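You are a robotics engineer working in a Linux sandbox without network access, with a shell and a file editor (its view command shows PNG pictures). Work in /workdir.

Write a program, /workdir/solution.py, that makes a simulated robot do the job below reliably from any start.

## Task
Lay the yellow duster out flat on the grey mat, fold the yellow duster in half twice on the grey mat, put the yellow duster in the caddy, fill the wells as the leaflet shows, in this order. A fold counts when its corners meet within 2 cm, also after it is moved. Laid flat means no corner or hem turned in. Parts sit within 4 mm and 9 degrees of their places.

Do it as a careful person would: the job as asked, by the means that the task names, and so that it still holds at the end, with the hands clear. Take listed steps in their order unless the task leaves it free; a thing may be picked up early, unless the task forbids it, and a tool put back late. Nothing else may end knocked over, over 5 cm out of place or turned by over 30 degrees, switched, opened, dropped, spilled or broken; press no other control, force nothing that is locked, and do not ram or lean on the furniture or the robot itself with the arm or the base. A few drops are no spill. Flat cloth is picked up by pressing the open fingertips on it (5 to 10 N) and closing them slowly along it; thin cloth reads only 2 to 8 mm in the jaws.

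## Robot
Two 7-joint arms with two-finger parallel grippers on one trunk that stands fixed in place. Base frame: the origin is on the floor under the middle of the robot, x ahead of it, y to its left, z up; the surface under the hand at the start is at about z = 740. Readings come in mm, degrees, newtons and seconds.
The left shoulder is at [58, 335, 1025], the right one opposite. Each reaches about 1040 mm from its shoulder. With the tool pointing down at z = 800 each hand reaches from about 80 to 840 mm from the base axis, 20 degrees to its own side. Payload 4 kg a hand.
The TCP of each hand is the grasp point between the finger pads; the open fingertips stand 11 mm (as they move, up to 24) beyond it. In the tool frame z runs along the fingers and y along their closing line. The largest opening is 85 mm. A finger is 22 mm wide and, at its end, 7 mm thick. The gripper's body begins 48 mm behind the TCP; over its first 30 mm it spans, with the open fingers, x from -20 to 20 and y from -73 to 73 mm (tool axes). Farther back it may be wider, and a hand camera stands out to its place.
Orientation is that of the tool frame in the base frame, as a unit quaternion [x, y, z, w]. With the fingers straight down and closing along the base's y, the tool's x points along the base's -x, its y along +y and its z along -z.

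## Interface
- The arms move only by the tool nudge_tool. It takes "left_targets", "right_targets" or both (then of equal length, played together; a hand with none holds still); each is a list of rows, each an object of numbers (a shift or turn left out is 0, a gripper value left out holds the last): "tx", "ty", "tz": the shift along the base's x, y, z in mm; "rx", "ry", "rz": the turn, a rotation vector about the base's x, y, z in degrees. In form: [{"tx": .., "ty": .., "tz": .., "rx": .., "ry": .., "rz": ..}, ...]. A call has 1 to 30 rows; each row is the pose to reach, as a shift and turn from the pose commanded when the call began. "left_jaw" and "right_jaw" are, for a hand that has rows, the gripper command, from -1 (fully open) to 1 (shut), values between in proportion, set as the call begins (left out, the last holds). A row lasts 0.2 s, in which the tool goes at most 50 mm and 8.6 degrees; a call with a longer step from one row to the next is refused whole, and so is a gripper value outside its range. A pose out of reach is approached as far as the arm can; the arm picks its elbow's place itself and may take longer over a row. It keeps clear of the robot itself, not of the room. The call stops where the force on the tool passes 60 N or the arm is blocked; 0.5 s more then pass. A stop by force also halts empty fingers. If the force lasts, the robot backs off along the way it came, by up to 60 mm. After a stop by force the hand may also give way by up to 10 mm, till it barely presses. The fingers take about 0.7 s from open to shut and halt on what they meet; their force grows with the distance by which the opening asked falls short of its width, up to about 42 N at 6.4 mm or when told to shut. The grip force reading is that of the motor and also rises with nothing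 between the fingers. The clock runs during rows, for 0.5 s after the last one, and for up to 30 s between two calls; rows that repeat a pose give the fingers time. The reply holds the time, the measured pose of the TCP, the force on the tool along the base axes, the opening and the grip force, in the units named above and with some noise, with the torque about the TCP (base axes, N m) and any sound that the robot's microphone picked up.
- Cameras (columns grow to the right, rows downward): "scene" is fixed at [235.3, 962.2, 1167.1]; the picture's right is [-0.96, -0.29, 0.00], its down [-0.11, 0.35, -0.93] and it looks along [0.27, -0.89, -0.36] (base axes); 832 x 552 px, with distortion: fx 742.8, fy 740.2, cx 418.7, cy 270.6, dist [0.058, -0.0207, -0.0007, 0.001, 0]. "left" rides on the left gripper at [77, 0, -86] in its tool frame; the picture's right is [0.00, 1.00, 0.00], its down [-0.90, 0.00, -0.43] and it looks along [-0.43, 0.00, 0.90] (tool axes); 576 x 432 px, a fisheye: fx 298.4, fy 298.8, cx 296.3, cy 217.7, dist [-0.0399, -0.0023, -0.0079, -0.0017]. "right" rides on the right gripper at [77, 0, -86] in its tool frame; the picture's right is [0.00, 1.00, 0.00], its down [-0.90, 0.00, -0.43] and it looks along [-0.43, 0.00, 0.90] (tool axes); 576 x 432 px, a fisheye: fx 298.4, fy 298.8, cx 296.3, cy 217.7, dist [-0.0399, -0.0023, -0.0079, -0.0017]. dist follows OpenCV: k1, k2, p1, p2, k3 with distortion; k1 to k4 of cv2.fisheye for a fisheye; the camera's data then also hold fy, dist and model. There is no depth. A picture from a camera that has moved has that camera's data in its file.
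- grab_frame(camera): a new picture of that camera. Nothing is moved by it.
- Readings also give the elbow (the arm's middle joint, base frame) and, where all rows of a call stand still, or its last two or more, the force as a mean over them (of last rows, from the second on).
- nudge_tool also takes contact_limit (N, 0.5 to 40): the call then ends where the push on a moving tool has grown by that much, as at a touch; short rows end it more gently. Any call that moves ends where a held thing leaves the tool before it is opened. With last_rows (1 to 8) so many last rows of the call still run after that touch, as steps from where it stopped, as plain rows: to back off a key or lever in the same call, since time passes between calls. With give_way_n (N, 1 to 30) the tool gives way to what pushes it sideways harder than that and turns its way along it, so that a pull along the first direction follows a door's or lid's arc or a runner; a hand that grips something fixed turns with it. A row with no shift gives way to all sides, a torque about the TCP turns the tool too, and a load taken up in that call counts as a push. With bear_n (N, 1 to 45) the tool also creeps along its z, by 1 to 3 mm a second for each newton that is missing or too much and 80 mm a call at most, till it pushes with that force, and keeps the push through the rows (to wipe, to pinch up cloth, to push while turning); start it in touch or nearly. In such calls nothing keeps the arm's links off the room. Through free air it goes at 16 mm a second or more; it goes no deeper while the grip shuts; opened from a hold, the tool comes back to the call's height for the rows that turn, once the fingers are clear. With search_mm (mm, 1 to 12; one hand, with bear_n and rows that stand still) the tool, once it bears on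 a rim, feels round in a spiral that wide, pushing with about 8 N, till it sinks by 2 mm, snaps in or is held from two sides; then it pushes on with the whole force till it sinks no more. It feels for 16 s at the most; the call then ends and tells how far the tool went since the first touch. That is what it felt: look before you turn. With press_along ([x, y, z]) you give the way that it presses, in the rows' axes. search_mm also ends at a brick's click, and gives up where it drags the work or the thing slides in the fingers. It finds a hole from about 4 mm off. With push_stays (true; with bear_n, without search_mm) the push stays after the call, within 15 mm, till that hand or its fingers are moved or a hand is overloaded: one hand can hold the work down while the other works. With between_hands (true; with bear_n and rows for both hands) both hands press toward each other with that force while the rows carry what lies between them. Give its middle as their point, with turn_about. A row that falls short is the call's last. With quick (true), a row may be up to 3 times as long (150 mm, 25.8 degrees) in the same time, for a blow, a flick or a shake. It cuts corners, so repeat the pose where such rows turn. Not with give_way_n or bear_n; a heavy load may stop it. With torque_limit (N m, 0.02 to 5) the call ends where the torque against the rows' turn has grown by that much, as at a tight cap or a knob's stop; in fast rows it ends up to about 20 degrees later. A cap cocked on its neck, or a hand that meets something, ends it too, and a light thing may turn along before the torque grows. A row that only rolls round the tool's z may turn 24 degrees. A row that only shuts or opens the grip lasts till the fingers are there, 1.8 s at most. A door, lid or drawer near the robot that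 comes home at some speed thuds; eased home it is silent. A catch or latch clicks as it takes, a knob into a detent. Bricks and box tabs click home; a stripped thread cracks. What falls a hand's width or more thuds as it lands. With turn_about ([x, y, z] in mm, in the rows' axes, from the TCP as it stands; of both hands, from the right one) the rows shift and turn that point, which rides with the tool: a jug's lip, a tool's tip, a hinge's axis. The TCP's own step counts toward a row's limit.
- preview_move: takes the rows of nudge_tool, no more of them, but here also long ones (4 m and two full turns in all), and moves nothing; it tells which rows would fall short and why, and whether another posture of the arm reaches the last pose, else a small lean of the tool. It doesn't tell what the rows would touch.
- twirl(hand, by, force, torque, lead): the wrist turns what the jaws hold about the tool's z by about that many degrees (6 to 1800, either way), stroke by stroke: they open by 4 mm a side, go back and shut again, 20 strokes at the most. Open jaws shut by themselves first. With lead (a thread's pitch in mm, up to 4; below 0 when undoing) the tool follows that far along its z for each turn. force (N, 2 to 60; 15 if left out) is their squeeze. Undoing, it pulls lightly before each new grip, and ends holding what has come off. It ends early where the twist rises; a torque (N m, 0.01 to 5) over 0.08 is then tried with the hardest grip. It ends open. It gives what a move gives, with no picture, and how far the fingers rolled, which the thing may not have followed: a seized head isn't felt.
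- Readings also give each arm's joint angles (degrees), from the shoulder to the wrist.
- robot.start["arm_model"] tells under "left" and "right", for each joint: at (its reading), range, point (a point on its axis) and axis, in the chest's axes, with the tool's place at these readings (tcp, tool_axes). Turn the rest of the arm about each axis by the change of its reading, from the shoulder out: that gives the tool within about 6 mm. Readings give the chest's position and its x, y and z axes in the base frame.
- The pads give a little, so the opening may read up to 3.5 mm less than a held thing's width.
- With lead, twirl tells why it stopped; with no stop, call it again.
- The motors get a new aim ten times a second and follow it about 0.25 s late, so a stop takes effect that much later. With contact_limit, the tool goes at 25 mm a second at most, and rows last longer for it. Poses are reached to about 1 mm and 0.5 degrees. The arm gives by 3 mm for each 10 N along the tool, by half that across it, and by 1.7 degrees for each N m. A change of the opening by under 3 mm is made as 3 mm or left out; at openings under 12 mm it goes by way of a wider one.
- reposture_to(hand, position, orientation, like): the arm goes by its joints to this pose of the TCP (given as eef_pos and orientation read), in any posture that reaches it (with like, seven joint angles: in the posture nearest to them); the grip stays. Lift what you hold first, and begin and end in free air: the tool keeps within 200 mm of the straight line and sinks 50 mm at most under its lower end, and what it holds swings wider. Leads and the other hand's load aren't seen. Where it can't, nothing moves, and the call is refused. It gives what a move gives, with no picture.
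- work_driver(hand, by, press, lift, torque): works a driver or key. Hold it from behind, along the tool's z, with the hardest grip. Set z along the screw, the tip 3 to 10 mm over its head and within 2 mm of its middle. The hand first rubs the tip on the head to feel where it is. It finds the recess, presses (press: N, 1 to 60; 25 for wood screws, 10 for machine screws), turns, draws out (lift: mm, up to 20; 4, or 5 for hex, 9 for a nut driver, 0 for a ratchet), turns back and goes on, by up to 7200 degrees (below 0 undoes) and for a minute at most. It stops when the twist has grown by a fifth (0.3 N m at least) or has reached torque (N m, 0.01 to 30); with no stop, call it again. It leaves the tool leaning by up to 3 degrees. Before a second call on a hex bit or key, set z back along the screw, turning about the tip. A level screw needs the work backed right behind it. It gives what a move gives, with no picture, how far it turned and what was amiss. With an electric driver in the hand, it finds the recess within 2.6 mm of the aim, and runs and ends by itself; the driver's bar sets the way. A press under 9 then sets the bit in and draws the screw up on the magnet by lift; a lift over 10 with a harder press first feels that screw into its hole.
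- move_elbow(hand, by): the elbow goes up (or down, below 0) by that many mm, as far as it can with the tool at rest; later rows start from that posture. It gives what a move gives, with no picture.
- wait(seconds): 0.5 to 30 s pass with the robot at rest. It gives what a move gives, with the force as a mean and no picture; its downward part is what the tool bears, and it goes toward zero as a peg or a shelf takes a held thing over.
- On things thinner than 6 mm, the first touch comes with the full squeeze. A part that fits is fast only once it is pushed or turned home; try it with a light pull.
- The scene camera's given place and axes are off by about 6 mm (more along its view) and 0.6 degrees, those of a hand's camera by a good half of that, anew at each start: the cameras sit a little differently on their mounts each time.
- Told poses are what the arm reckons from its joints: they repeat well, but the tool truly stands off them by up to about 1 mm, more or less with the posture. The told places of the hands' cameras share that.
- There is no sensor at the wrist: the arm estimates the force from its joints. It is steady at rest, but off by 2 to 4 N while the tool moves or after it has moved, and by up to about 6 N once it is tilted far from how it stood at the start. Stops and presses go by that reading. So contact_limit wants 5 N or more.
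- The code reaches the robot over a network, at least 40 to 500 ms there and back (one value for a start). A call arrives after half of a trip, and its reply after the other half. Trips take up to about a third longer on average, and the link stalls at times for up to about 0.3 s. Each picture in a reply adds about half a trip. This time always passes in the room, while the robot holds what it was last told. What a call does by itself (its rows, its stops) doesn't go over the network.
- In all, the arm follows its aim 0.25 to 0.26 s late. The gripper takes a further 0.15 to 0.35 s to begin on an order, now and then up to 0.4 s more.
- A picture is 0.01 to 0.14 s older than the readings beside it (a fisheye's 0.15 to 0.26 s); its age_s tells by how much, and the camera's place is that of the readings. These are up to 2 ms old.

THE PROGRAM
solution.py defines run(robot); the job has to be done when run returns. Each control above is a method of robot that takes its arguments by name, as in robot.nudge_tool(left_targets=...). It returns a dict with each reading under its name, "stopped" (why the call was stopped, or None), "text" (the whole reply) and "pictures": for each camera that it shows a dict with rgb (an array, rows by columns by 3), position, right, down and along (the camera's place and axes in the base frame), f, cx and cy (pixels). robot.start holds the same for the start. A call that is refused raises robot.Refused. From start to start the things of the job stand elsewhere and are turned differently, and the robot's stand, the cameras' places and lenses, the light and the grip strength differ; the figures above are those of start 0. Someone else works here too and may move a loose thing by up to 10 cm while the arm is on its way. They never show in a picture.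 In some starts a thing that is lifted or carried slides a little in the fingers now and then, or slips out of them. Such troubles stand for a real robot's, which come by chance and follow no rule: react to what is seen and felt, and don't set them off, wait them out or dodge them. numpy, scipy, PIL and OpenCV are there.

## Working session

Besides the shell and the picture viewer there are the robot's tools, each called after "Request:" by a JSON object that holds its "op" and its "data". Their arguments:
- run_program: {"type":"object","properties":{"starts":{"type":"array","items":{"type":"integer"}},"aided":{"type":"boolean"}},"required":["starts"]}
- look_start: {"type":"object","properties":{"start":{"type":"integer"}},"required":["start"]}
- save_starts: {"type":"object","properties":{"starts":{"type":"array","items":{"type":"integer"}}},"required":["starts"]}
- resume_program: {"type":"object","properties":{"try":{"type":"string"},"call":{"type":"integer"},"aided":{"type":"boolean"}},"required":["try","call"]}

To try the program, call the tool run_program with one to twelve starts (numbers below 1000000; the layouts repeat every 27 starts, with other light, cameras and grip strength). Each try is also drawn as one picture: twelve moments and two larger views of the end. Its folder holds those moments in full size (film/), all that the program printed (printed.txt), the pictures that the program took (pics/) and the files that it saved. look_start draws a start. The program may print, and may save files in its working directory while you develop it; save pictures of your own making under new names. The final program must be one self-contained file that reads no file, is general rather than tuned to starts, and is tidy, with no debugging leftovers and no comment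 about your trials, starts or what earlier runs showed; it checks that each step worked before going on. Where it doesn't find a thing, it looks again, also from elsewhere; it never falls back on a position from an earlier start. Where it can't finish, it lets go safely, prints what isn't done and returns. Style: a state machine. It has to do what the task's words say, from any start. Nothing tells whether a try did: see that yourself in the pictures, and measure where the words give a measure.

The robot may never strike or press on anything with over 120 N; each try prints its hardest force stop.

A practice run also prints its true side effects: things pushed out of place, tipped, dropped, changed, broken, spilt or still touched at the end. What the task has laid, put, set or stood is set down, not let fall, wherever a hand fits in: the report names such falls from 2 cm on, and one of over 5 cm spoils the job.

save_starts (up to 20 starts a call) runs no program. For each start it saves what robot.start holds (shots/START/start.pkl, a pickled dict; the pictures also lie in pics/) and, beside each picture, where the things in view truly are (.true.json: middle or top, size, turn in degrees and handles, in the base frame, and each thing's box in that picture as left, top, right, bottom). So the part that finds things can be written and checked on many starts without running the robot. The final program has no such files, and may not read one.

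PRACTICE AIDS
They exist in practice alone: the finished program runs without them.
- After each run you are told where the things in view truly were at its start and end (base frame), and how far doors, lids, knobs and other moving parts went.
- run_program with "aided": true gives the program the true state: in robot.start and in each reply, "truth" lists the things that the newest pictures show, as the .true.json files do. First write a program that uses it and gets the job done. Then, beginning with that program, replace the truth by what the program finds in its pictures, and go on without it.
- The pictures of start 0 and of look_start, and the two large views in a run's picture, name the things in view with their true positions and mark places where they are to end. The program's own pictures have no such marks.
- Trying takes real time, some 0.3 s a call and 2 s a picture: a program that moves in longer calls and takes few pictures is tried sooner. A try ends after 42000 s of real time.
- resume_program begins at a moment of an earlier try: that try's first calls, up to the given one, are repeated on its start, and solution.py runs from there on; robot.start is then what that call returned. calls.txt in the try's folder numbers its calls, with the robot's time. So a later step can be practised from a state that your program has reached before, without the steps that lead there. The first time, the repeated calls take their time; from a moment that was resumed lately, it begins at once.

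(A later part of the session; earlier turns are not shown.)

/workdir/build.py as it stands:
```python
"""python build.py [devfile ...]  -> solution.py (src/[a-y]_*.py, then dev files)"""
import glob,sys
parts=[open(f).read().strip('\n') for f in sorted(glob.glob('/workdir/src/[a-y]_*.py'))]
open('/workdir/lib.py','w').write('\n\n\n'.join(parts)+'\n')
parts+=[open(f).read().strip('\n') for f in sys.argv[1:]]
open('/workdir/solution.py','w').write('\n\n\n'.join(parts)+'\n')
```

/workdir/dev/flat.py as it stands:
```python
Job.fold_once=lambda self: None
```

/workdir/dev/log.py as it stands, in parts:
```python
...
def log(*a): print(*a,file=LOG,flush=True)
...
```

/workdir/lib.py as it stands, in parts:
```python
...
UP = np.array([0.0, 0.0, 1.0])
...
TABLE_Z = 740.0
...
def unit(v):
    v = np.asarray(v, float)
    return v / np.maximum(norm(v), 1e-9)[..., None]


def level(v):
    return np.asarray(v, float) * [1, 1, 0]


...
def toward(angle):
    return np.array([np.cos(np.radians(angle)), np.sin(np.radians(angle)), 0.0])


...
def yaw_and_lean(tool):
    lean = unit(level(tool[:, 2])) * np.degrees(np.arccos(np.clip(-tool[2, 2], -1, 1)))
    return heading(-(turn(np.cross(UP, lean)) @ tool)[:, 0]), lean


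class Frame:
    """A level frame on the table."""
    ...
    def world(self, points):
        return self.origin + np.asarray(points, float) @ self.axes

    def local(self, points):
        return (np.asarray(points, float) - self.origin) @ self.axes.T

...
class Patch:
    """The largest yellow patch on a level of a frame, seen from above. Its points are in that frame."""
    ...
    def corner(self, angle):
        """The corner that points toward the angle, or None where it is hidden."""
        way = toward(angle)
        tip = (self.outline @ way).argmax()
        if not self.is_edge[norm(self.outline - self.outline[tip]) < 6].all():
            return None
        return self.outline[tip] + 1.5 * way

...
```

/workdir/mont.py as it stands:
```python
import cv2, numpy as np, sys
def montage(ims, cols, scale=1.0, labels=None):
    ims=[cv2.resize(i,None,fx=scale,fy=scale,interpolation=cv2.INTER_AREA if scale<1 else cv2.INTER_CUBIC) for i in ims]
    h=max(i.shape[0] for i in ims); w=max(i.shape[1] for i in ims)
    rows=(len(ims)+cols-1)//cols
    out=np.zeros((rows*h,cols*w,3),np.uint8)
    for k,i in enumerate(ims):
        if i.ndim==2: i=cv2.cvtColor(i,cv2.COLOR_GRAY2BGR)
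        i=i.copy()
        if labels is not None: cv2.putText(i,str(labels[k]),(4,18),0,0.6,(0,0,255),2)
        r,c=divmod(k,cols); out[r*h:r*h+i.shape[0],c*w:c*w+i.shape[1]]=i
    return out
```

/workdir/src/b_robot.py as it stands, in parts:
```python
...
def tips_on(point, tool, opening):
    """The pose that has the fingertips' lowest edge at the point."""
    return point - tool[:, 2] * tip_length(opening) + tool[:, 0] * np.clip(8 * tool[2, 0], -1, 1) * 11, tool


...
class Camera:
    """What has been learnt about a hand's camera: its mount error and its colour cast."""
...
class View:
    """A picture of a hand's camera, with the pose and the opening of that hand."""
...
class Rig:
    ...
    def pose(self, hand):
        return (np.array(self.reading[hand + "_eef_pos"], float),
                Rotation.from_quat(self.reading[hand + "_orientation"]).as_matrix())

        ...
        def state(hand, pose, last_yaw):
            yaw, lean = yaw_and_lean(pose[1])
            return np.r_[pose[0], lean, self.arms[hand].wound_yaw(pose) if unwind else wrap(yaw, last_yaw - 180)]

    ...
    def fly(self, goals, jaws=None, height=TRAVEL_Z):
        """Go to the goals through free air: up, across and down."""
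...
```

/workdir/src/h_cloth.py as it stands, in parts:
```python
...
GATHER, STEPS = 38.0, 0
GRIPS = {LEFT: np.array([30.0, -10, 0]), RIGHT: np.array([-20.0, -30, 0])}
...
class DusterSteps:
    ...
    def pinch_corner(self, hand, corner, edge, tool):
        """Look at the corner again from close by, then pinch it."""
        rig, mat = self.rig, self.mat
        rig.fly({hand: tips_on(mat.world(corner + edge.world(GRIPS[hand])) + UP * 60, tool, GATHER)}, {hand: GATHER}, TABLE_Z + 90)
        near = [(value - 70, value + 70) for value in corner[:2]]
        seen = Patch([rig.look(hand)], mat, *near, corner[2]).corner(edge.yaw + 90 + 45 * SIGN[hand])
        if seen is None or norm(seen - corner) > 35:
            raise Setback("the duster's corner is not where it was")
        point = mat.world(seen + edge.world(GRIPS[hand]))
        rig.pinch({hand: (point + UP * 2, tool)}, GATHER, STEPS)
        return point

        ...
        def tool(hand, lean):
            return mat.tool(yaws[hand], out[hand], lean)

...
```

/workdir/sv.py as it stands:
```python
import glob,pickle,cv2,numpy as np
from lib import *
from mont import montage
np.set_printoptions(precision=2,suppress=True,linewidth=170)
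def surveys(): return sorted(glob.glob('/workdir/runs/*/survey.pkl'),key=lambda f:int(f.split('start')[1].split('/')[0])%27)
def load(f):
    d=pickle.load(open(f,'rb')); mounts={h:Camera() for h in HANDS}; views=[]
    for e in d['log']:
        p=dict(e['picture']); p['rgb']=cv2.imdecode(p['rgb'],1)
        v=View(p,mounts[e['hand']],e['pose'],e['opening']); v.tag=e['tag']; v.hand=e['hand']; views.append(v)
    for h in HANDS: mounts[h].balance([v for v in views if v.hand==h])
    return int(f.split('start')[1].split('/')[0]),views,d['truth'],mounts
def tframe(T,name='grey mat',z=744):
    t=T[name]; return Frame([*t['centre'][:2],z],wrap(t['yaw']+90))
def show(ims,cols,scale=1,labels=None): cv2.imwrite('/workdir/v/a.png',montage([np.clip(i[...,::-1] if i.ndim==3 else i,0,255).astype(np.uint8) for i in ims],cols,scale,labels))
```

Request:
{"op": "run_program", "data": {"starts": [81,83,85,88,90,93,96,100,105,106], "aided": true}}

```text
start 81: the program ran to its end; ended at 88 s after 31 calls; force stops 0; side effects: none; picture: runs/069_start81/film.png
truly, at the start (base frame, mm): yellow duster middle [739.0, -464.0, 741.0], its own corners [[927.0, -582.0, 741.0], [858.0, -287.0, 742.0], [562.0, -350.0, 744.0], [630.0, -644.0, 738.0]], 100% lying open; grey mat top [545.0, -169.0, 744.0], turned -91.0 degrees; caddy top [466.0, 158.0, 746.0], turned -89.0 degrees; caddy middle [515.0, 159.0, 755.0], turned -89.0 degrees; silver paint bottle middle [384.0, 324.0, 783.0], turned 54.0 degrees; gold paint bottle middle [563.0, 388.0, 783.0], turned -92.0 degrees; black paint bottle middle [565.0, 322.0, 783.0], turned 179.0 degrees; white glue bottle middle [426.0, 380.0, 792.0], turned -155.0 degrees; red paint dauber middle [505.0, 299.0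, 776.0], turned -138.0 degrees; blue paint dauber middle [513.0, 457.0, 751.0], turned 176.0 degrees; green paint dauber middle [411.0, 445.0, 770.0], turned -172.0 degrees; orange paint dauber middle [483.0, 378.0, 776.0], turned -108.0 degrees; bottle board middle [523.0, 361.0, 743.0], turned -93.0 degrees; grey mat middle [545.0, -169.0, 742.0], turned -91.0 degrees; caddy leaflet middle [871.0, 126.0, 873.0], turned -99.0 degrees
truly, at the end (base frame, mm): yellow duster middle [735.0, -466.0, 741.0], its own corners [[927.0, -577.0, 741.0], [846.0, -284.0, 742.0], [555.0, -364.0, 741.0], [631.0, -647.0, 737.0]], 100% lying open; grey mat top [545.0, -169.0, 744.0], turned -91.0 degrees; caddy top [466.0, 158.0, 746.0], turned -89.0 degrees; caddy middle [515.0, 159.0, 755.0], turned -89.0 degrees; silver paint bottle middle [384.0, 324.0, 783.0], turned 54.0 degrees; gold paint bottle middle [563.0, 388.0, 783.0], turned -92.0 degrees; black paint bottle middle [565.0, 322.0, 783.0], turned 179.0 degrees; white glue bottle middle [426.0, 380.0, 792.0], turned -155.0 degrees; red paint dauber middle [505.0, 299.0, 776.0], turned -138.0 degrees; blue paint dauber middle [513.0, 457.0, 751.0], turned 176.0 degrees; green paint dauber middle [411.0, 445.0, 770.0], turned -172.0 degrees; orange paint dauber middle [483.0, 378.0, 776.0], turned -108.0 degrees; grey mat middle [545.0, -169.0, 742.0], turned -91.0 degrees; caddy leaflet middle [871.0, 126.0, 873.0], turned -99.0 degrees
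lay_flat: the duster's corner is not where it was

start 83: the program ran to its end; ended at 70 s after 24 calls; force stops 0; side effects: none; picture: runs/069_start83/film.png
truly, at the start (base frame, mm): yellow duster middle [649.0, -412.0, 741.0], its own corners [[855.0, -491.0, 741.0], [731.0, -215.0, 745.0], [452.0, -335.0, 741.0], [577.0, -594.0, 723.0]], 100% lying open; grey mat top [545.0, -109.0, 744.0], turned -89.0 degrees; caddy top [459.0, 208.0, 746.0], turned -90.0 degrees; caddy middle [508.0, 209.0, 755.0], turned -90.0 degrees; silver paint bottle middle [593.0, 531.0, 755.0], turned -2.0 degrees; gold paint bottle middle [659.0, 533.0, 755.0], turned -1.0 degrees; black paint bottle middle [522.0, 455.0, 783.0], turned 90.0 degrees; white glue bottle middle [668.0, 364.0, 792.0], turned -117.0 degrees; red paint dauber middle [717.0, 472.0, 751.0], turned -79.0 degrees; blue paint dauber middle [469.0, 439.0, 776.0], turned 22.0 degrees; green paint dauber middle [434.0, 388.0, 776.0], turned -89.0 degrees; orange paint dauber middle [363.0, 394.0, 751.0], turned -85.0 degrees; grey mat middle [545.0, -109.0, 742.0], turned -89.0 degrees; bottle board middle [538.0, 422.0, 743.0], turned -89.0 degrees
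truly, at the end (base frame, mm): yellow duster middle [646.0, -405.0, 741.0], its own corners [[857.0, -470.0, 741.0], [712.0, -206.0, 746.0], [449.0, -337.0, 741.0], [587.0, -593.0, 723.0]], 100% lying open; grey mat top [545.0, -109.0, 744.0], turned -89.0 degrees; caddy top [459.0, 208.0, 746.0], turned -90.0 degrees; caddy middle [508.0, 209.0, 755.0], turned -90.0 degrees; silver paint bottle middle [593.0, 531.0, 755.0], turned -2.0 degrees; gold paint bottle middle [659.0, 533.0, 755.0], turned -1.0 degrees; black paint bottle middle [522.0, 455.0, 783.0], turned 90.0 degrees; white glue bottle middle [668.0, 364.0, 792.0], turned -117.0 degrees; red paint dauber middle [717.0, 472.0, 751.0], turned -79.0 degrees; blue paint dauber middle [469.0, 439.0, 776.0], turned 22.0 degrees; green paint dauber middle [434.0, 388.0, 776.0], turned -89.0 degrees; orange paint dauber middle [363.0, 394.0, 751.0], turned -85.0 degrees; grey mat middle [545.0, -109.0, 742.0], turned -89.0 degrees
lay_flat: the duster's corner is not where it was

start 85: the program ran to its end; ended at 60 s after 17 calls; force stops 0; side effects: none; picture: runs/069_start85/film.png
truly, at the start (base frame, mm): yellow duster middle [841.0, -373.0, 740.0], its own corners [[994.0, -533.0, 741.0], [1001.0, -231.0, 742.0], [698.0, -218.0, 741.0], [691.0, -520.0, 741.0]], 100% lying open; grey mat top [635.0, -36.0, 744.0], turned -90.0 degrees; caddy top [581.0, 270.0, 746.0], turned -90.0 degrees; caddy middle [630.0, 270.0, 755.0], turned -90.0 degrees; silver paint bottle middle [824.0, 425.0, 755.0], turned 91.0 degrees; gold paint bottle middle [724.0, 511.0, 783.0], turned 77.0 degrees; black paint bottle middle [653.0, 533.0, 783.0], turned -126.0 degrees; white glue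 bottle middle [486.0, 496.0, 792.0], turned 146.0 degrees; red paint dauber middle [534.0, 386.0, 770.0], turned 103.0 degrees; blue paint dauber middle [526.0, 446.0, 776.0], turned 13.0 degrees; green paint dauber middle [452.0, 444.0, 751.0], turned -96.0 degrees; orange paint dauber middle [694.0, 387.0, 770.0], turned 22.0 degrees; grey mat middle [635.0, -36.0, 742.0], turned -90.0 degrees
truly, at the end (base frame, mm): yellow duster middle [841.0, -373.0, 740.0], its own corners [[994.0, -533.0, 741.0], [1001.0, -231.0, 742.0], [698.0, -218.0, 741.0], [691.0, -520.0, 741.0]], 100% lying open; grey mat top [635.0, -36.0, 744.0], turned -90.0 degrees; caddy top [581.0, 270.0, 746.0], turned -90.0 degrees; caddy middle [630.0, 270.0, 755.0], turned -90.0 degrees; silver paint bottle middle [824.0, 425.0, 755.0], turned 91.0 degrees; gold paint bottle middle [724.0, 511.0, 783.0], turned 77.0 degrees; black paint bottle middle [653.0, 533.0, 783.0], turned -126.0 degrees; white glue bottle middle [486.0, 496.0, 792.0], turned 146.0 degrees; red paint dauber middle [534.0, 386.0, 770.0], turned 103.0 degrees; blue paint dauber middle [526.0, 446.0, 776.0], turned 13.0 degrees; green paint dauber middle [452.0, 444.0, 751.0], turned -96.0 degrees; orange paint dauber middle [694.0, 387.0, 770.0], turned 22.0 degrees; grey mat middle [635.0, -36.0, 742.0], turned -90.0 degrees
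lay_flat: the duster's corner is not where it was

start 88: the program ran to its end; ended at 71 s after 24 calls; force stops 0; side effects: none; picture: runs/069_start88/film.png
truly, at the start (base frame, mm): yellow duster middle [687.0, -351.0, 741.0], its own corners [[878.0, -463.0, 741.0], [801.0, -171.0, 742.0], [506.0, -242.0, 741.0], [583.0, -535.0, 740.0]], 100% lying open; grey mat top [482.0, -50.0, 744.0], turned -92.0 degrees; caddy top [437.0, 276.0, 746.0], turned -91.0 degrees; caddy middle [486.0, 275.0, 755.0], turned -91.0 degrees; silver paint bottle middle [515.0, 438.0, 783.0], turned -90.0 degrees; gold paint bottle middle [584.0, 473.0, 783.0], turned -135.0 degrees; black paint bottle middle [482.0, 582.0, 755.0], turned -178.0 degrees; white glue bottle middle [464.0, 429.0, 792.0], turned 159.0 degrees; red paint dauber middle [337.0, 417.0, 776.0], turned -123.0 degrees; blue paint dauber middle [340.0, 508.0, 776.0], turned 118.0 degrees; green paint dauber middle [662.0, 419.0, 751.0], turned 90.0 degrees; orange paint dauber middle [402.0, 527.0, 776.0], turned 140.0 degrees; bottle board middle [480.0, 470.0, 743.0], turned -90.0 degrees; grey mat middle [482.0, -50.0, 742.0], turned -92.0 degrees; caddy leaflet middle [795.0, 300.0, 873.0], turned -88.0 degrees
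truly, at the end (base frame, mm): yellow duster middle [684.0, -353.0, 741.0], its own corners [[878.0, -460.0, 741.0], [793.0, -169.0, 742.0], [501.0, -251.0, 741.0], [584.0, -536.0, 740.0]], 100% lying open; grey mat top [482.0, -50.0, 744.0], turned -92.0 degrees; caddy top [437.0, 276.0, 746.0], turned -91.0 degrees; caddy middle [486.0, 275.0, 755.0], turned -91.0 degrees; silver paint bottle middle [515.0, 438.0, 783.0], turned -90.0 degrees; gold paint bottle middle [584.0, 473.0, 783.0], turned -135.0 degrees; black paint bottle middle [482.0, 582.0, 755.0], turned -178.0 degrees; white glue bottle middle [464.0, 429.0, 792.0], turned 159.0 degrees; red paint dauber middle [337.0, 417.0, 776.0], turned -123.0 degrees; blue paint dauber middle [340.0, 508.0, 776.0], turned 118.0 degrees; green paint dauber middle [662.0, 419.0, 751.0], turned 90.0 degrees; orange paint dauber middle [402.0, 527.0, 776.0], turned 140.0 degrees; grey mat middle [482.0, -50.0, 742.0], turned -92.0 degrees
lay_flat: the duster's corner is not where it was

start 90: the program ran to its end; ended at 51 s after 16 calls; force stops 0; side effects: none; picture: runs/069_start90/film.png
truly, at the start (base frame, mm): yellow duster middle [714.0, -508.0, 741.0], its own corners [[901.0, -626.0, 741.0], [831.0, -332.0, 742.0], [535.0, -398.0, 741.0], [627.0, -639.0, 768.0]], 100% lying open; grey mat top [588.0, -142.0, 744.0], turned -90.0 degrees; caddy top [539.0, 159.0, 746.0], turned -90.0 degrees; caddy middle [588.0, 159.0, 755.0], turned -90.0 degrees; silver paint bottle middle [627.0, 378.0, 783.0], turned 75.0 degrees; gold paint bottle middle [518.0, 357.0, 783.0], turned -142.0 degrees; black paint bottle middle [614.0, 430.0, 783.0], turned 176.0 degrees; white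 glue bottle middle [695.0, 343.0, 792.0], turned 29.0 degrees; red paint dauber middle [422.0, 399.0, 751.0], turned 85.0 degrees; blue paint dauber middle [469.0, 442.0, 776.0], turned 94.0 degrees; green paint dauber middle [737.0, 434.0, 770.0], turned 46.0 degrees; orange paint dauber middle [625.0, 327.0, 776.0], turned -13.0 degrees; grey mat middle [588.0, -142.0, 742.0], turned -90.0 degrees; bottle board middle [598.0, 376.0, 743.0], turned -99.0 degrees
truly, at the end (base frame, mm): yellow duster middle [714.0, -508.0, 741.0], its own corners [[901.0, -626.0, 741.0], [831.0, -332.0, 742.0], [535.0, -398.0, 741.0], [627.0, -639.0, 768.0]], 100% lying open; grey mat top [588.0, -142.0, 744.0], turned -90.0 degrees; caddy top [539.0, 159.0, 746.0], turned -90.0 degrees; caddy middle [588.0, 159.0, 755.0], turned -90.0 degrees; silver paint bottle middle [627.0, 378.0, 783.0], turned 75.0 degrees; gold paint bottle middle [518.0, 357.0, 783.0], turned -142.0 degrees; black paint bottle middle [614.0, 430.0, 783.0], turned 176.0 degrees; white glue bottle middle [695.0, 343.0, 792.0], turned 29.0 degrees; red paint dauber middle [422.0, 399.0, 751.0], turned 85.0 degrees; blue paint dauber middle [469.0, 442.0, 776.0], turned 94.0 degrees; green paint dauber middle [737.0, 434.0, 770.0], turned 46.0 degrees; orange paint dauber middle [625.0, 327.0, 776.0], turned -13.0 degrees; grey mat middle [588.0, -142.0, 742.0], turned -90.0 degrees
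lay_flat: the duster's corner is not where it was

start 93: the program ran to its end; ended at 57 s after 16 calls; force stops 0; side effects: none; picture: runs/069_start93/film.png
truly, at the start (base frame, mm): yellow duster middle [648.0, -307.0, 741.0], its own corners [[828.0, -436.0, 741.0], [778.0, -138.0, 742.0], [478.0, -182.0, 745.0], [528.0, -480.0, 741.0]], 100% lying open; grey mat top [490.0, -22.0, 744.0], turned -88.0 degrees; caddy top [446.0, 322.0, 746.0], turned -93.0 degrees; caddy middle [495.0, 320.0, 755.0], turned -93.0 degrees; silver paint bottle middle [365.0, 499.0, 783.0], turned -55.0 degrees; gold paint bottle middle [452.0, 580.0, 783.0], turned -13.0 degrees; black paint bottle middle [551.0, 500.0, 783.0], turned -14.0 degrees; white glue bottle middle [679.0, 522.0, 772.0], turned 68.0 degrees; red paint dauber middle [583.0, 584.0, 776.0], turned -178.0 degrees; blue paint dauber middle [338.0, 558.0, 776.0], turned 150.0 degrees; green paint dauber middle [390.0, 636.0, 751.0], turned -176.0 degrees; orange paint dauber middle [429.0, 528.0, 776.0], turned -91.0 degrees; bottle board middle [468.0, 528.0, 743.0], turned -87.0 degrees; grey mat middle [490.0, -22.0, 742.0], turned -88.0 degrees; caddy leaflet middle [807.0, 350.0, 873.0], turned -86.0 degrees; red painting t-shirt middle [719.0, 887.0, 772.0], its own corners (two of the hem, then the upper outer ends) [[714.0, 966.0, 741.0], [723.0, 894.0, 741.0], [621.0, 838.0, 741.0], [796.0, 942.0, 741.0]], the middle of its top edge [697.0, 804.0, 745.0], 21% lying open
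truly, at the end (base frame, mm): yellow duster middle [648.0, -307.0, 741.0], its own corners [[828.0, -436.0, 741.0], [778.0, -138.0, 742.0], [478.0, -182.0, 745.0], [528.0, -480.0, 741.0]], 100% lying open; grey mat top [490.0, -22.0, 744.0], turned -88.0 degrees; caddy top [446.0, 322.0, 746.0], turned -93.0 degrees; caddy middle [495.0, 320.0, 755.0], turned -93.0 degrees; silver paint bottle middle [365.0, 499.0, 783.0], turned -55.0 degrees; gold paint bottle middle [452.0, 580.0, 783.0], turned -13.0 degrees; black paint bottle middle [551.0, 500.0, 783.0], turned -14.0 degrees; white glue bottle middle [679.0, 522.0, 772.0], turned 68.0 degrees; red paint dauber middle [583.0, 584.0, 776.0], turned -178.0 degrees; blue paint dauber middle [338.0, 558.0, 776.0], turned 150.0 degrees; green paint dauber middle [390.0, 636.0, 751.0], turned -176.0 degrees; orange paint dauber middle [429.0, 528.0, 776.0], turned -91.0 degrees; grey mat middle [490.0, -22.0, 742.0], turned -88.0 degrees
lay_flat: the duster's corner is not where it was

start 96: the program ran to its end; ended at 74 s after 24 calls; force stops 0; side effects: none; picture: runs/069_start96/film.png
truly, at the start (base frame, mm): yellow duster middle [539.0, -368.0, 741.0], its own corners [[748.0, -438.0, 741.0], [611.0, -168.0, 745.0], [339.0, -302.0, 741.0], [476.0, -543.0, 709.0]], 100% lying open; grey mat top [432.0, -71.0, 744.0], turned -90.0 degrees; caddy top [392.0, 263.0, 746.0], turned -91.0 degrees; caddy middle [441.0, 262.0, 755.0], turned -91.0 degrees; silver paint bottle middle [409.0, 580.0, 755.0], turned -2.0 degrees; gold paint bottle middle [552.0, 576.0, 755.0], turned -5.0 degrees; black paint bottle middle [471.0, 589.0, 755.0], turned 178.0 degrees; white glue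 bottle middle [524.0, 471.0, 792.0], turned -59.0 degrees; red paint dauber middle [610.0, 406.0, 751.0], turned 89.0 degrees; blue paint dauber middle [447.0, 476.0, 776.0], turned -124.0 degrees; green paint dauber middle [341.0, 441.0, 776.0], turned 83.0 degrees; orange paint dauber middle [302.0, 582.0, 751.0], turned -178.0 degrees; grey mat middle [432.0, -71.0, 742.0], turned -90.0 degrees; bottle board middle [430.0, 470.0, 743.0], turned -90.0 degrees; caddy leaflet middle [761.0, 240.0, 873.0], turned -87.0 degrees
truly, at the end (base frame, mm): yellow duster middle [536.0, -361.0, 741.0], its own corners [[751.0, -414.0, 741.0], [593.0, -158.0, 746.0], [335.0, -304.0, 741.0], [487.0, -546.0, 713.0]], 100% lying open; grey mat top [432.0, -71.0, 744.0], turned -90.0 degrees; caddy top [392.0, 263.0, 746.0], turned -91.0 degrees; caddy middle [441.0, 262.0, 755.0], turned -91.0 degrees; silver paint bottle middle [409.0, 580.0, 755.0], turned -2.0 degrees; gold paint bottle middle [552.0, 576.0, 755.0], turned -5.0 degrees; black paint bottle middle [471.0, 589.0, 755.0], turned 178.0 degrees; white glue bottle middle [524.0, 471.0, 792.0], turned -59.0 degrees; red paint dauber middle [610.0, 406.0, 751.0], turned 89.0 degrees; blue paint dauber middle [447.0, 476.0, 776.0], turned -124.0 degrees; green paint dauber middle [341.0, 441.0, 776.0], turned 83.0 degrees; orange paint dauber middle [302.0, 582.0, 751.0], turned -178.0 degrees; grey mat middle [432.0, -71.0, 742.0], turned -90.0 degrees; caddy leaflet middle [761.0, 240.0, 873.0], turned -87.0 degrees
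lay_flat: the duster's corner is not where it was

start 100: the program ran to its end; ended at 52 s after 16 calls; force stops 0; side effects: none; picture: runs/069_start100/film.png
truly, at the start (base frame, mm): yellow duster middle [697.0, -361.0, 740.0], its own corners [[893.0, -461.0, 741.0], [796.0, -174.0, 742.0], [508.0, -271.0, 741.0], [620.0, -462.0, 753.0]], 99% lying open; grey mat top [545.0, -10.0, 744.0], turned -91.0 degrees; caddy top [478.0, 308.0, 746.0], turned -91.0 degrees; caddy middle [527.0, 307.0, 755.0], turned -91.0 degrees; silver paint bottle middle [575.0, 460.0, 783.0], turned -141.0 degrees; gold paint bottle middle [688.0, 628.0, 755.0], turned -18.0 degrees; black paint bottle middle [490.0, 525.0, 783.0], turned 73.0 degrees; white glue bottle middle [737.0, 480.0, 757.0], turned 93.0 degrees; red paint dauber middle [538.0, 433.0, 751.0], turned 64.0 degrees; blue paint dauber middle [425.0, 527.0, 776.0], turned -22.0 degrees; green paint dauber middle [632.0, 546.0, 776.0], turned -180.0 degrees; orange paint dauber middle [345.0, 501.0, 751.0], turned -89.0 degrees; grey mat middle [545.0, -10.0, 742.0], turned -91.0 degrees; bottle board middle [530.0, 520.0, 743.0], turned -90.0 degrees; caddy leaflet middle [866.0, 366.0, 873.0], turned -96.0 degrees
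truly, at the end (base frame, mm): yellow duster middle [697.0, -361.0, 740.0], its own corners [[893.0, -461.0, 741.0], [796.0, -174.0, 742.0], [508.0, -271.0, 741.0], [620.0, -462.0, 753.0]], 99% lying open; grey mat top [545.0, -10.0, 744.0], turned -91.0 degrees; caddy top [478.0, 308.0, 746.0], turned -91.0 degrees; caddy middle [527.0, 307.0, 755.0], turned -91.0 degrees; silver paint bottle middle [575.0, 460.0, 783.0], turned -141.0 degrees; gold paint bottle middle [688.0, 628.0, 755.0], turned -18.0 degrees; black paint bottle middle [490.0, 525.0, 783.0], turned 73.0 degrees; white glue bottle middle [737.0, 480.0, 757.0], turned 93.0 degrees; red paint dauber middle [538.0, 433.0, 751.0], turned 64.0 degrees; blue paint dauber middle [425.0, 527.0, 776.0], turned -22.0 degrees; green paint dauber middle [632.0, 546.0, 776.0], turned -180.0 degrees; orange paint dauber middle [345.0, 501.0, 751.0], turned -89.0 degrees; grey mat middle [545.0, -10.0, 742.0], turned -91.0 degrees
lay_flat: the duster's corner is not where it was

start 105: the program ran to its end; ended at 70 s after 24 calls; force stops 0; side effects: none; picture: runs/069_start105/film.png
truly, at the start (base frame, mm): yellow duster middle [580.0, -332.0, 741.0], its own corners [[796.0, -380.0, 741.0], [632.0, -127.0, 746.0], [374.0, -287.0, 741.0], [537.0, -499.0, 769.0]], 100% lying open; grey mat top [502.0, 2.0, 744.0], turned -89.0 degrees; caddy top [447.0, 313.0, 746.0], turned -92.0 degrees; caddy middle [496.0, 312.0, 755.0], turned -92.0 degrees; silver paint bottle middle [402.0, 533.0, 783.0], turned 97.0 degrees; gold paint bottle middle [596.0, 593.0, 783.0], turned -41.0 degrees; black paint bottle middle [432.0, 487.0, 783.0], turned 25.0 degrees; white glue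 bottle middle [382.0, 659.0, 757.0], turned -165.0 degrees; red paint dauber middle [590.0, 451.0, 770.0], turned 144.0 degrees; blue paint dauber middle [456.0, 627.0, 751.0], turned 12.0 degrees; green paint dauber middle [504.0, 441.0, 751.0], turned -144.0 degrees; orange paint dauber middle [477.0, 514.0, 776.0], turned 53.0 degrees; bottle board middle [510.0, 541.0, 743.0], turned -78.0 degrees; grey mat middle [502.0, 2.0, 742.0], turned -89.0 degrees; caddy leaflet middle [816.0, 351.0, 873.0], turned -88.0 degrees
truly, at the end (base frame, mm): yellow duster middle [585.0, -309.0, 741.0], its own corners [[802.0, -352.0, 741.0], [633.0, -102.0, 746.0], [378.0, -266.0, 741.0], [552.0, -499.0, 766.0]], 100% lying open; grey mat top [502.0, 2.0, 744.0], turned -89.0 degrees; caddy top [447.0, 313.0, 746.0], turned -92.0 degrees; caddy middle [496.0, 312.0, 755.0], turned -92.0 degrees; silver paint bottle middle [402.0, 533.0, 783.0], turned 97.0 degrees; gold paint bottle middle [596.0, 593.0, 783.0], turned -41.0 degrees; black paint bottle middle [432.0, 487.0, 783.0], turned 25.0 degrees; white glue bottle middle [382.0, 659.0, 757.0], turned -165.0 degrees; red paint dauber middle [590.0, 451.0, 770.0], turned 144.0 degrees; blue paint dauber middle [456.0, 627.0, 751.0], turned 12.0 degrees; green paint dauber middle [504.0, 441.0, 751.0], turned -144.0 degrees; orange paint dauber middle [477.0, 514.0, 776.0], turned 53.0 degrees; grey mat middle [502.0, 2.0, 742.0], turned -89.0 degrees
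lay_flat: the duster's corner is not where it was

start 106: the program ran to its end; ended at 73 s after 27 calls; force stops 0; side effects: none; picture: runs/069_start106/film.png
truly, at the start (base frame, mm): yellow duster middle [707.0, -308.0, 741.0], its own corners [[927.0, -333.0, 741.0], [737.0, -97.0, 743.0], [498.0, -284.0, 741.0], [687.0, -499.0, 765.0]], 100% lying open; grey mat top [545.0, -1.0, 744.0], turned -91.0 degrees; caddy top [473.0, 314.0, 746.0], turned -92.0 degrees; caddy middle [522.0, 312.0, 755.0], turned -92.0 degrees; silver paint bottle middle [568.0, 494.0, 783.0], turned -87.0 degrees; gold paint bottle middle [720.0, 540.0, 755.0], turned 92.0 degrees; black paint bottle middle [570.0, 546.0, 783.0], turned -2.0 degrees; white glue bottle middle [646.0, 474.0, 792.0], turned -123.0 degrees; red paint dauber middle [464.0, 620.0, 751.0], turned -176.0 degrees; blue paint dauber middle [372.0, 488.0, 770.0], turned 78.0 degrees; green paint dauber middle [480.0, 433.0, 768.0], turned 178.0 degrees; orange paint dauber middle [645.0, 626.0, 751.0], turned -176.0 degrees; bottle board middle [531.0, 524.0, 743.0], turned -87.0 degrees; grey mat middle [545.0, -1.0, 742.0], turned -91.0 degrees; caddy leaflet middle [850.0, 279.0, 873.0], turned -89.0 degrees
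truly, at the end (base frame, mm): yellow duster middle [716.0, -302.0, 741.0], its own corners [[932.0, -342.0, 741.0], [766.0, -98.0, 742.0], [510.0, -256.0, 741.0], [680.0, -499.0, 755.0]], 100% lying open; grey mat top [545.0, -1.0, 744.0], turned -91.0 degrees; caddy top [473.0, 314.0, 746.0], turned -92.0 degrees; caddy middle [522.0, 312.0, 755.0], turned -92.0 degrees; silver paint bottle middle [568.0, 494.0, 783.0], turned -87.0 degrees; gold paint bottle middle [720.0, 540.0, 755.0], turned 92.0 degrees; black paint bottle middle [570.0, 546.0, 783.0], turned -2.0 degrees; white glue bottle middle [646.0, 474.0, 792.0], turned -123.0 degrees; red paint dauber middle [464.0, 620.0, 751.0], turned -176.0 degrees; blue paint dauber middle [372.0, 488.0, 770.0], turned 78.0 degrees; green paint dauber middle [480.0, 433.0, 768.0], turned 178.0 degrees; orange paint dauber middle [645.0, 626.0, 751.0], turned -176.0 degrees; grey mat middle [545.0, -1.0, 742.0], turned -91.0 degrees; caddy leaflet middle [850.0, 279.0, 873.0], turned -89.0 degrees
lay_flat: the duster's corner is not where it was
```

```bash
cd /workdir; head -1 runs/069_start81/log.txt; python - <<'E'
p='src/h_cloth.py'; s=open(p).read()
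s=s.replace('''        rig.fly({hand: tips_on(mat.world(corner + edge.world(GRIPS[hand])) + UP * 60, tool, GATHER)}, {hand: GATHER}, TABLE_Z + 90)
''','''        behind = mat.world(corner + edge.world(GRIPS[hand])) - unit(level(tool[:, 0])) * 35
        rig.fly({hand: tips_on(behind + UP * 50, tool, GATHER)}, {hand: GATHER}, TABLE_Z + 90)
''')
open(p,'w').write(s)
E
python build.py dev/log.py dev/flat.py
```

```text
/workdir/runs/069_start81
```

Request:
{"op": "run_program", "data": {"starts": [85,100], "aided": true}}

```text
start 85: the program ran to its end; ended at 59 s after 16 calls; force stops 0; side effects: none; picture: runs/070_start85/film.png
truly, at the start (base frame, mm): yellow duster middle [841.0, -373.0, 740.0], its own corners [[994.0, -533.0, 741.0], [1001.0, -231.0, 742.0], [698.0, -218.0, 741.0], [691.0, -520.0, 741.0]], 100% lying open; grey mat top [635.0, -36.0, 744.0], turned -90.0 degrees; caddy top [581.0, 270.0, 746.0], turned -90.0 degrees; caddy middle [630.0, 270.0, 755.0], turned -90.0 degrees; silver paint bottle middle [824.0, 425.0, 755.0], turned 91.0 degrees; gold paint bottle middle [724.0, 511.0, 783.0], turned 77.0 degrees; black paint bottle middle [653.0, 533.0, 783.0], turned -126.0 degrees; white glue bottle middle [486.0, 496.0, 792.0], turned 146.0 degrees; red paint dauber middle [534.0, 386.0, 770.0], turned 103.0 degrees; blue paint dauber middle [526.0, 446.0, 776.0], turned 13.0 degrees; green paint dauber middle [452.0, 444.0, 751.0], turned -96.0 degrees; orange paint dauber middle [694.0, 387.0, 770.0], turned 22.0 degrees; grey mat middle [635.0, -36.0, 742.0], turned -90.0 degrees
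truly, at the end (base frame, mm): yellow duster middle [841.0, -373.0, 740.0], its own corners [[994.0, -533.0, 741.0], [1001.0, -231.0, 742.0], [698.0, -218.0, 741.0], [691.0, -520.0, 741.0]], 100% lying open; grey mat top [635.0, -36.0, 744.0], turned -90.0 degrees; caddy top [581.0, 270.0, 746.0], turned -90.0 degrees; caddy middle [630.0, 270.0, 755.0], turned -90.0 degrees; silver paint bottle middle [824.0, 425.0, 755.0], turned 91.0 degrees; gold paint bottle middle [724.0, 511.0, 783.0], turned 77.0 degrees; black paint bottle middle [653.0, 533.0, 783.0], turned -126.0 degrees; white glue bottle middle [486.0, 496.0, 792.0], turned 146.0 degrees; red paint dauber middle [534.0, 386.0, 770.0], turned 103.0 degrees; blue paint dauber middle [526.0, 446.0, 776.0], turned 13.0 degrees; green paint dauber middle [452.0, 444.0, 751.0], turned -96.0 degrees; orange paint dauber middle [694.0, 387.0, 770.0], turned 22.0 degrees; grey mat middle [635.0, -36.0, 742.0], turned -90.0 degrees
lay_flat: the duster's corner is not where it was

start 100: the program ran to its end; ended at 52 s after 16 calls; force stops 0; side effects: none; picture: runs/070_start100/film.png
truly, at the start (base frame, mm): yellow duster middle [697.0, -361.0, 740.0], its own corners [[893.0, -461.0, 741.0], [796.0, -174.0, 742.0], [508.0, -271.0, 741.0], [620.0, -462.0, 753.0]], 99% lying open; grey mat top [545.0, -10.0, 744.0], turned -91.0 degrees; caddy top [478.0, 308.0, 746.0], turned -91.0 degrees; caddy middle [527.0, 307.0, 755.0], turned -91.0 degrees; silver paint bottle middle [575.0, 460.0, 783.0], turned -141.0 degrees; gold paint bottle middle [688.0, 628.0, 755.0], turned -18.0 degrees; black paint bottle middle [490.0, 525.0, 783.0], turned 73.0 degrees; white glue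 bottle middle [737.0, 480.0, 757.0], turned 93.0 degrees; red paint dauber middle [538.0, 433.0, 751.0], turned 64.0 degrees; blue paint dauber middle [425.0, 527.0, 776.0], turned -22.0 degrees; green paint dauber middle [632.0, 546.0, 776.0], turned -180.0 degrees; orange paint dauber middle [345.0, 501.0, 751.0], turned -89.0 degrees; grey mat middle [545.0, -10.0, 742.0], turned -91.0 degrees; bottle board middle [530.0, 520.0, 743.0], turned -90.0 degrees; caddy leaflet middle [866.0, 366.0, 873.0], turned -96.0 degrees
truly, at the end (base frame, mm): yellow duster middle [697.0, -361.0, 740.0], its own corners [[893.0, -461.0, 741.0], [796.0, -174.0, 742.0], [508.0, -271.0, 741.0], [620.0, -462.0, 753.0]], 99% lying open; grey mat top [545.0, -10.0, 744.0], turned -91.0 degrees; caddy top [478.0, 308.0, 746.0], turned -91.0 degrees; caddy middle [527.0, 307.0, 755.0], turned -91.0 degrees; silver paint bottle middle [575.0, 460.0, 783.0], turned -141.0 degrees; gold paint bottle middle [688.0, 628.0, 755.0], turned -18.0 degrees; black paint bottle middle [490.0, 525.0, 783.0], turned 73.0 degrees; white glue bottle middle [737.0, 480.0, 757.0], turned 93.0 degrees; red paint dauber middle [538.0, 433.0, 751.0], turned 64.0 degrees; blue paint dauber middle [425.0, 527.0, 776.0], turned -22.0 degrees; green paint dauber middle [632.0, 546.0, 776.0], turned -180.0 degrees; orange paint dauber middle [345.0, 501.0, 751.0], turned -89.0 degrees; grey mat middle [545.0, -10.0, 742.0], turned -91.0 degrees
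lay_flat: the duster's corner is not where it was
```

```bash
cd /workdir; for s in 85 100; do sed -n '/## lay_flat/,$p' runs/070_start$s/log.txt | sed -E 's/ q\[[^]]*\]//g; s/nudge //' | cut -c1-150; done
```

```text
## lay_flat 13 [[358, -497, -3], [365, -195, -2], [62, -182, -3], [55, -484, -3]] top -1 open 1.00
14 t54 r p[991, -233, 935] F[0, 0, 2] w85.2 g0  
15 t58 l p[730, -182, 814] F[1, -1, 4] w38.0 g0  
16 look left [[358, -497, -3], [365, -195, -2], [62, -182, -3], [55, -484, -3]] top -1 open 1.00
!! lay_flat the duster's corner is not where it was
## end 16 [[358, -497, -3], [365, -195, -2], [62, -182, -3], [55, -484, -3]] top -1 open 1.00
## lay_flat 13 [[360, -442, -3], [256, -158, -2], [-30, -261, -3], [87, -450, 9]] top 9 open 0.99
14 t47 r p[800, -174, 938] F[-1, -1, 2] w85.3 g0  
15 t52 l p[526, -231, 815] F[2, -2, -2] w38.0 g0  
16 look left [[360, -442, -3], [256, -158, -2], [-30, -261, -3], [87, -450, 9]] top 9 open 0.99
!! lay_flat the duster's corner is not where it was
## end 16 [[360, -442, -3], [256, -158, -2], [-30, -261, -3], [87, -450, 9]] top 9 open 0.99
```

```bash
cd /workdir; cat >> sv.py <<'E'
def loadv(f):
    e=pickle.load(open(f,'rb')); c=Camera(); c.mount=e['mount']; c.gains=e['gains']; p=dict(e['picture']); p['rgb']=cv2.imdecode(p['rgb'],1)
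    v=View(p,c,e['pose'],e['opening']); v.truth=e['truth']; v.hand=e['hand']; return v
def loadmat(d):
    s=pickle.load(open(d+'/state.pkl','rb')); return Frame(*s['mat'])
E
python - <<'E'
from sv import *
ims=[]
for d,c in (('runs/070_start85',(62,-182)),('runs/070_start100',(-30,-261))):
    v=loadv(d+'/view016l.pkl'); m=loadmat(d)
    p=Patch([v],m,(c[0]-70,c[0]+70),(c[1]-70,c[1]+70),-3); print(p.area,p.corner(135),p.outline[(p.outline@toward(135)).argmax()])
    ims.append(v.rgb*np.where(v.clear,1,.5)[...,None])
show(ims,2)
E
```

```text
4359.5 None [  67. -183.   -3.]
4549.5 None [ -24. -259.   -3.]
```

View /workdir/v/a.png

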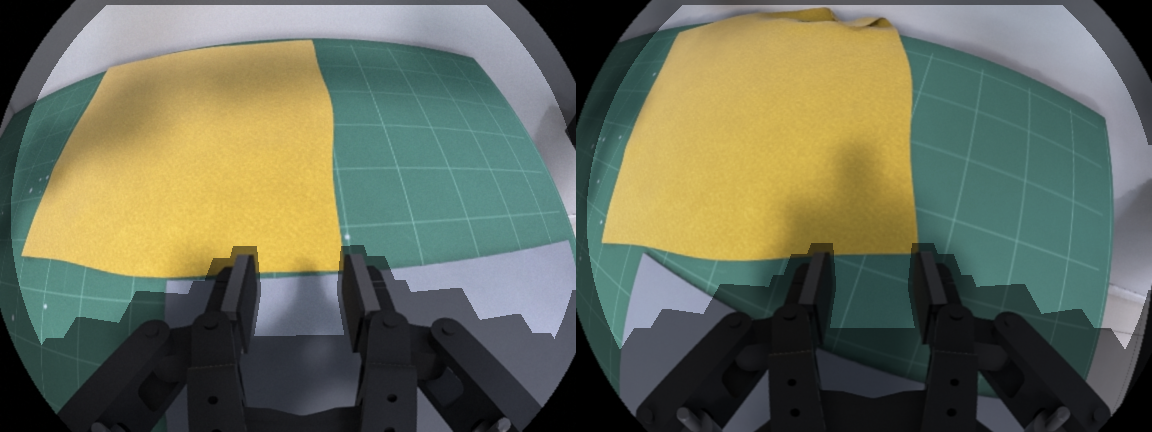

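```bash
cd /workdir; python - <<'E'
p='src/h_cloth.py'; s=open(p).read()
s=s.replace('''        behind = mat.world(corner + edge.world(GRIPS[hand])) - unit(level(tool[:, 0])) * 35
        rig.fly({hand: tips_on(behind + UP * 50, tool, GATHER)}, {hand: GATHER}, TABLE_Z + 90)
''','''        behind = mat.world(corner + edge.world(GRIPS[hand])) - tool @ [20, 0, 65]
        rig.fly({hand: tips_on(behind + UP * 15, tool, GATHER)}, {hand: GATHER}, TABLE_Z + 90)
''')
open(p,'w').write(s)
E
cat > lg.sh <<'E'
#!/bin/bash
# lg.sh RUN START FROM-regex : compact log
sed -n "/$3/,\$p" runs/$1_start$2/log.txt | sed -E 's/ q\[[^]]*\]//g; s/nudge //; s/, /,/g' | cut -c1-${4:-150}
E
python build.py dev/log.py dev/flat.py
```

```text
(no output)
```

Request:
{"op": "run_program", "data": {"starts": [85,100], "aided": true}}

```text
start 85: the program ran to its end; ended at 62 s after 18 calls; force stops 0; side effects: none; picture: runs/071_start85/film.png
truly, at the start (base frame, mm): yellow duster middle [841.0, -373.0, 740.0], its own corners [[994.0, -533.0, 741.0], [1001.0, -231.0, 742.0], [698.0, -218.0, 741.0], [691.0, -520.0, 741.0]], 100% lying open; grey mat top [635.0, -36.0, 744.0], turned -90.0 degrees; caddy top [581.0, 270.0, 746.0], turned -90.0 degrees; caddy middle [630.0, 270.0, 755.0], turned -90.0 degrees; silver paint bottle middle [824.0, 425.0, 755.0], turned 91.0 degrees; gold paint bottle middle [724.0, 511.0, 783.0], turned 77.0 degrees; black paint bottle middle [653.0, 533.0, 783.0], turned -126.0 degrees; white glue bottle middle [486.0, 496.0, 792.0], turned 146.0 degrees; red paint dauber middle [534.0, 386.0, 770.0], turned 103.0 degrees; blue paint dauber middle [526.0, 446.0, 776.0], turned 13.0 degrees; green paint dauber middle [452.0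, 444.0, 751.0], turned -96.0 degrees; orange paint dauber middle [694.0, 387.0, 770.0], turned 22.0 degrees; grey mat middle [635.0, -36.0, 742.0], turned -90.0 degrees
truly, at the end (base frame, mm): yellow duster middle [841.0, -373.0, 740.0], its own corners [[994.0, -533.0, 741.0], [1001.0, -231.0, 742.0], [698.0, -218.0, 741.0], [691.0, -520.0, 741.0]], 100% lying open; grey mat top [635.0, -36.0, 744.0], turned -90.0 degrees; caddy top [581.0, 270.0, 746.0], turned -90.0 degrees; caddy middle [630.0, 270.0, 755.0], turned -90.0 degrees; silver paint bottle middle [824.0, 425.0, 755.0], turned 91.0 degrees; gold paint bottle middle [724.0, 511.0, 783.0], turned 77.0 degrees; black paint bottle middle [653.0, 533.0, 783.0], turned -126.0 degrees; white glue bottle middle [486.0, 496.0, 792.0], turned 146.0 degrees; red paint dauber middle [534.0, 386.0, 770.0], turned 103.0 degrees; blue paint dauber middle [526.0, 446.0, 776.0], turned 13.0 degrees; green paint dauber middle [452.0, 444.0, 751.0], turned -96.0 degrees; orange paint dauber middle [694.0, 387.0, 770.0], turned 22.0 degrees; grey mat middle [635.0, -36.0, 742.0], turned -90.0 degrees
lay_flat: a move was stopped: out of reach

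start 100: the program ran to its end; ended at 99 s after 49 calls; force stops 0; side effects: none; picture: runs/071_start100/film.png
truly, at the start (base frame, mm): yellow duster middle [697.0, -361.0, 740.0], its own corners [[893.0, -461.0, 741.0], [796.0, -174.0, 742.0], [508.0, -271.0, 741.0], [620.0, -462.0, 753.0]], 99% lying open; grey mat top [545.0, -10.0, 744.0], turned -91.0 degrees; caddy top [478.0, 308.0, 746.0], turned -91.0 degrees; caddy middle [527.0, 307.0, 755.0], turned -91.0 degrees; silver paint bottle middle [575.0, 460.0, 783.0], turned -141.0 degrees; gold paint bottle middle [688.0, 628.0, 755.0], turned -18.0 degrees; black paint bottle middle [490.0, 525.0, 783.0], turned 73.0 degrees; white glue bottle middle [737.0, 480.0, 757.0], turned 93.0 degrees; red paint dauber middle [538.0, 433.0, 751.0], turned 64.0 degrees; blue paint dauber middle [425.0, 527.0, 776.0], turned -22.0 degrees; green paint dauber middle [632.0, 546.0, 776.0], turned -180.0 degrees; orange paint dauber middle [345.0, 501.0, 751.0], turned -89.0 degrees; grey mat middle [545.0, -10.0, 742.0], turned -91.0 degrees; bottle board middle [530.0, 520.0, 743.0], turned -90.0 degrees; caddy leaflet middle [866.0, 366.0, 873.0], turned -96.0 degrees
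truly, at the end (base frame, mm): yellow duster middle [545.0, -14.0, 745.0], its own corners [[698.0, -172.0, 745.0], [696.0, 129.0, 747.0], [402.0, 140.0, 745.0], [398.0, -159.0, 745.0]], 100% lying open; grey mat top [545.0, -10.0, 744.0], turned -91.0 degrees; caddy top [478.0, 308.0, 746.0], turned -91.0 degrees; caddy middle [527.0, 307.0, 755.0], turned -91.0 degrees; silver paint bottle middle [575.0, 460.0, 783.0], turned -141.0 degrees; gold paint bottle middle [688.0, 628.0, 755.0], turned -18.0 degrees; black paint bottle middle [490.0, 525.0, 783.0], turned 73.0 degrees; white glue bottle middle [737.0, 480.0, 757.0], turned 93.0 degrees; red paint dauber middle [538.0, 433.0, 751.0], turned 64.0 degrees; blue paint dauber middle [425.0, 527.0, 776.0], turned -22.0 degrees; green paint dauber middle [632.0, 546.0, 776.0], turned -180.0 degrees; orange paint dauber middle [345.0, 501.0, 751.0], turned -89.0 degrees; grey mat middle [545.0, -10.0, 742.0], turned -91.0 degrees
check_flat: a corner of the duster is hidden
```

```bash
cd /workdir; for s in 85 100; do bash lg.sh 071 $s "## lay_flat"; done
```

```text
## lay_flat 13 [[358,-497,-3],[365,-195,-2],[62,-182,-3],[55,-484,-3]] top -1 open 1.00
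14 t54 r p[991,-231,936] F[1,0,1] w85.2 g0  
15 t59 l p[732,-152,800] F[0,0,4] w38.0 g0  
16 look left [[358,-497,-3],[365,-195,-2],[62,-182,-3],[55,-484,-3]] top -1 open 1.00
17 t61 l p[728,-196,796] F[-1,0,4] w38.0 g0  
18 t62 l p[726,-203,788] F[0,0,2] w38.0 g0  
!! lay_flat a move was stopped: out of reach
## end 18 [[358,-497,-3],[365,-195,-2],[62,-182,-3],[55,-484,-3]] top -1 open 1.00
## lay_flat 13 [[360,-442,-3],[256,-157,-2],[-30,-262,-3],[87,-450,9]] top 9 open 0.99
14 t47 r p[799,-172,938] F[0,-1,3] w85.3 g0  
15 t51 l p[518,-209,816] F[-1,0,-1] w38.0 g0  
16 look left [[360,-442,-3],[256,-157,-2],[-30,-262,-3],[87,-450,9]] top 9 open 0.99
17 t53 l p[537,-262,769] F[2,0,-1] w38.0 g0  
18 t54 l p[537,-263,765] F[1,-1,4] w38.3 g1  
19 t56 l p[537,-263,765] F[0,0,8] w38.3 g1  
20 t57 l p[538,-264,766] F[2,-2,6] w2.0 g31  
21 t58 l p[538,-264,766] F[3,-3,4] w2.0 g31  
22 t59 l p[538,-264,766] F[4,-3,3] w2.0 g31  
23 t60 l p[538,-263,766] F[3,-3,2] w1.7 g31  
24 t60 l p[537,-262,766] F[4,-2,1] w1.7 g31  
25 t61 l p[536,-262,767] F[2,-1,-1] w1.7 g30  
26 t62 l p[536,-262,770] F[1,-2,0] w1.7 g31  
27 t63 l p[536,-262,770] F[1,-2,0] w1.7 g31  
28 t66 r p[746,-222,840] F[0,-2,0] w38.0 g0  
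29 look right [[357,-430,-3],[235,-155,-2],[-13,-256,-3],[85,-452,12]] top 15 open 0.95
30 t68 r p[772,-203,770] F[0,-1,0] w38.0 g0  
31 t69 r p[772,-203,765] F[-1,-1,6] w38.3 g1  
32 t71 r p[774,-204,767] F[0,-4,7] w2.0 g31  
33 t72 r p[774,-204,767] F[0,-4,5] w2.0 g31  
34 t73 r p[773,-204,767] F[1,-3,3] w2.0 g31  
35 t74 r p[772,-203,767] F[0,-2,2] w2.0 g31  
36 t75 r p[772,-203,768] F[0,-2,1] w2.0 g30  
37 t76 r p[772,-203,769] F[0,-2,1] w2.0 g31  
38 t80 l p[438,-170,1063] F[2,-3,0] w1.7 g31 r p[677,-188,1033] F[-1,-1,1] w2.0 g31  
39 look left [[142,-201,8],[148,-164,252],[-108,-162,280],[-154,-193,44]] top 308 open 0.16
40 t85 l p[445,132,772] F[1,-2,-1] w1.7 g31 r p[684,80,772] F[0,0,0] w2.0 g31  
41 look left [[157,-162,1],[147,109,1],[-115,140,1],[-144,-154,1]] top 24 open 0.93
42 t86 l p[446,133,770] F[0,-2,10] w1.7 g30 r p[685,80,771] F[0,0,5] w2.0 g31  
43 t88 l p[427,133,768] F[4,-1,2] w40.0 g0 r p[686,98,769] F[-1,-4,5] w40.0 g0  
44 t89 l p[427,139,768] F[2,-5,6] w39.7 g0 r p[686,105,769] F[-1,-3,6] w40.3 g1  
45 t90 l p[427,141,815] F[1,-1,-1] w39.7 g0 r p[685,107,815] F[-2,-1,1] w40.0 g0  
46 t91 l p[426,138,819] F[1,-2,-2] w39.7 g0 r p[687,105,819] F[-2,-1,1] w40.0 g0  
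## check_flat 46 [[158,-158,1],[148,143,3],[-146,147,1],[-142,-152,1]] top 15 open 1.00
47 t95 r p[456,-298,984] F[-1,0,2] w40.0 g0  
48 t98 l p[519,-46,1026] F[1,1,0] w39.7 g0  
49 look left [[158,-158,1],[148,143,3],[-146,147,1],[-142,-152,1]] top 15 open 1.00
!! check_flat a corner of the duster is hidden
## end 49 [[158,-158,1],[148,143,3],[-146,147,1],[-142,-152,1]] top 15 open 1.00
```

```bash
cd /workdir; python - <<'E'
from sv import *
d='runs/071_start100'
v=loadv(d+'/view049l.pkl'); m=loadmat(d)
print(yaw_and_lean(v.pose[1]),m.local(v.pose[0]))
show([v.rgb*np.where(v.clear,1,.5)[...,None]],1)
E
grep -E "^1[578] " runs/071_start85/log.txt | cut -c1-140
```

```text
(np.float64(90.11834267234195), array([ 0.05, -0.13, -0.  ])) [-24.1  -36.25 282.13]
15 nudge t59 l p[732, -152, 800] F[0, 0, 4] w38.0 g0 q[15, 86, -27, 20, -30, 65, 90]  
17 nudge t61 l p[728, -196, 796] F[-1, 0, 4] w38.0 g0 q[22, 94, -25, 1, -28, 71, 82]  
18 nudge t62 l p[726, -203, 788] F[0, 0, 2] w38.0 g0 q[22, 94, -25, 1, -29, 70, 83]  
```

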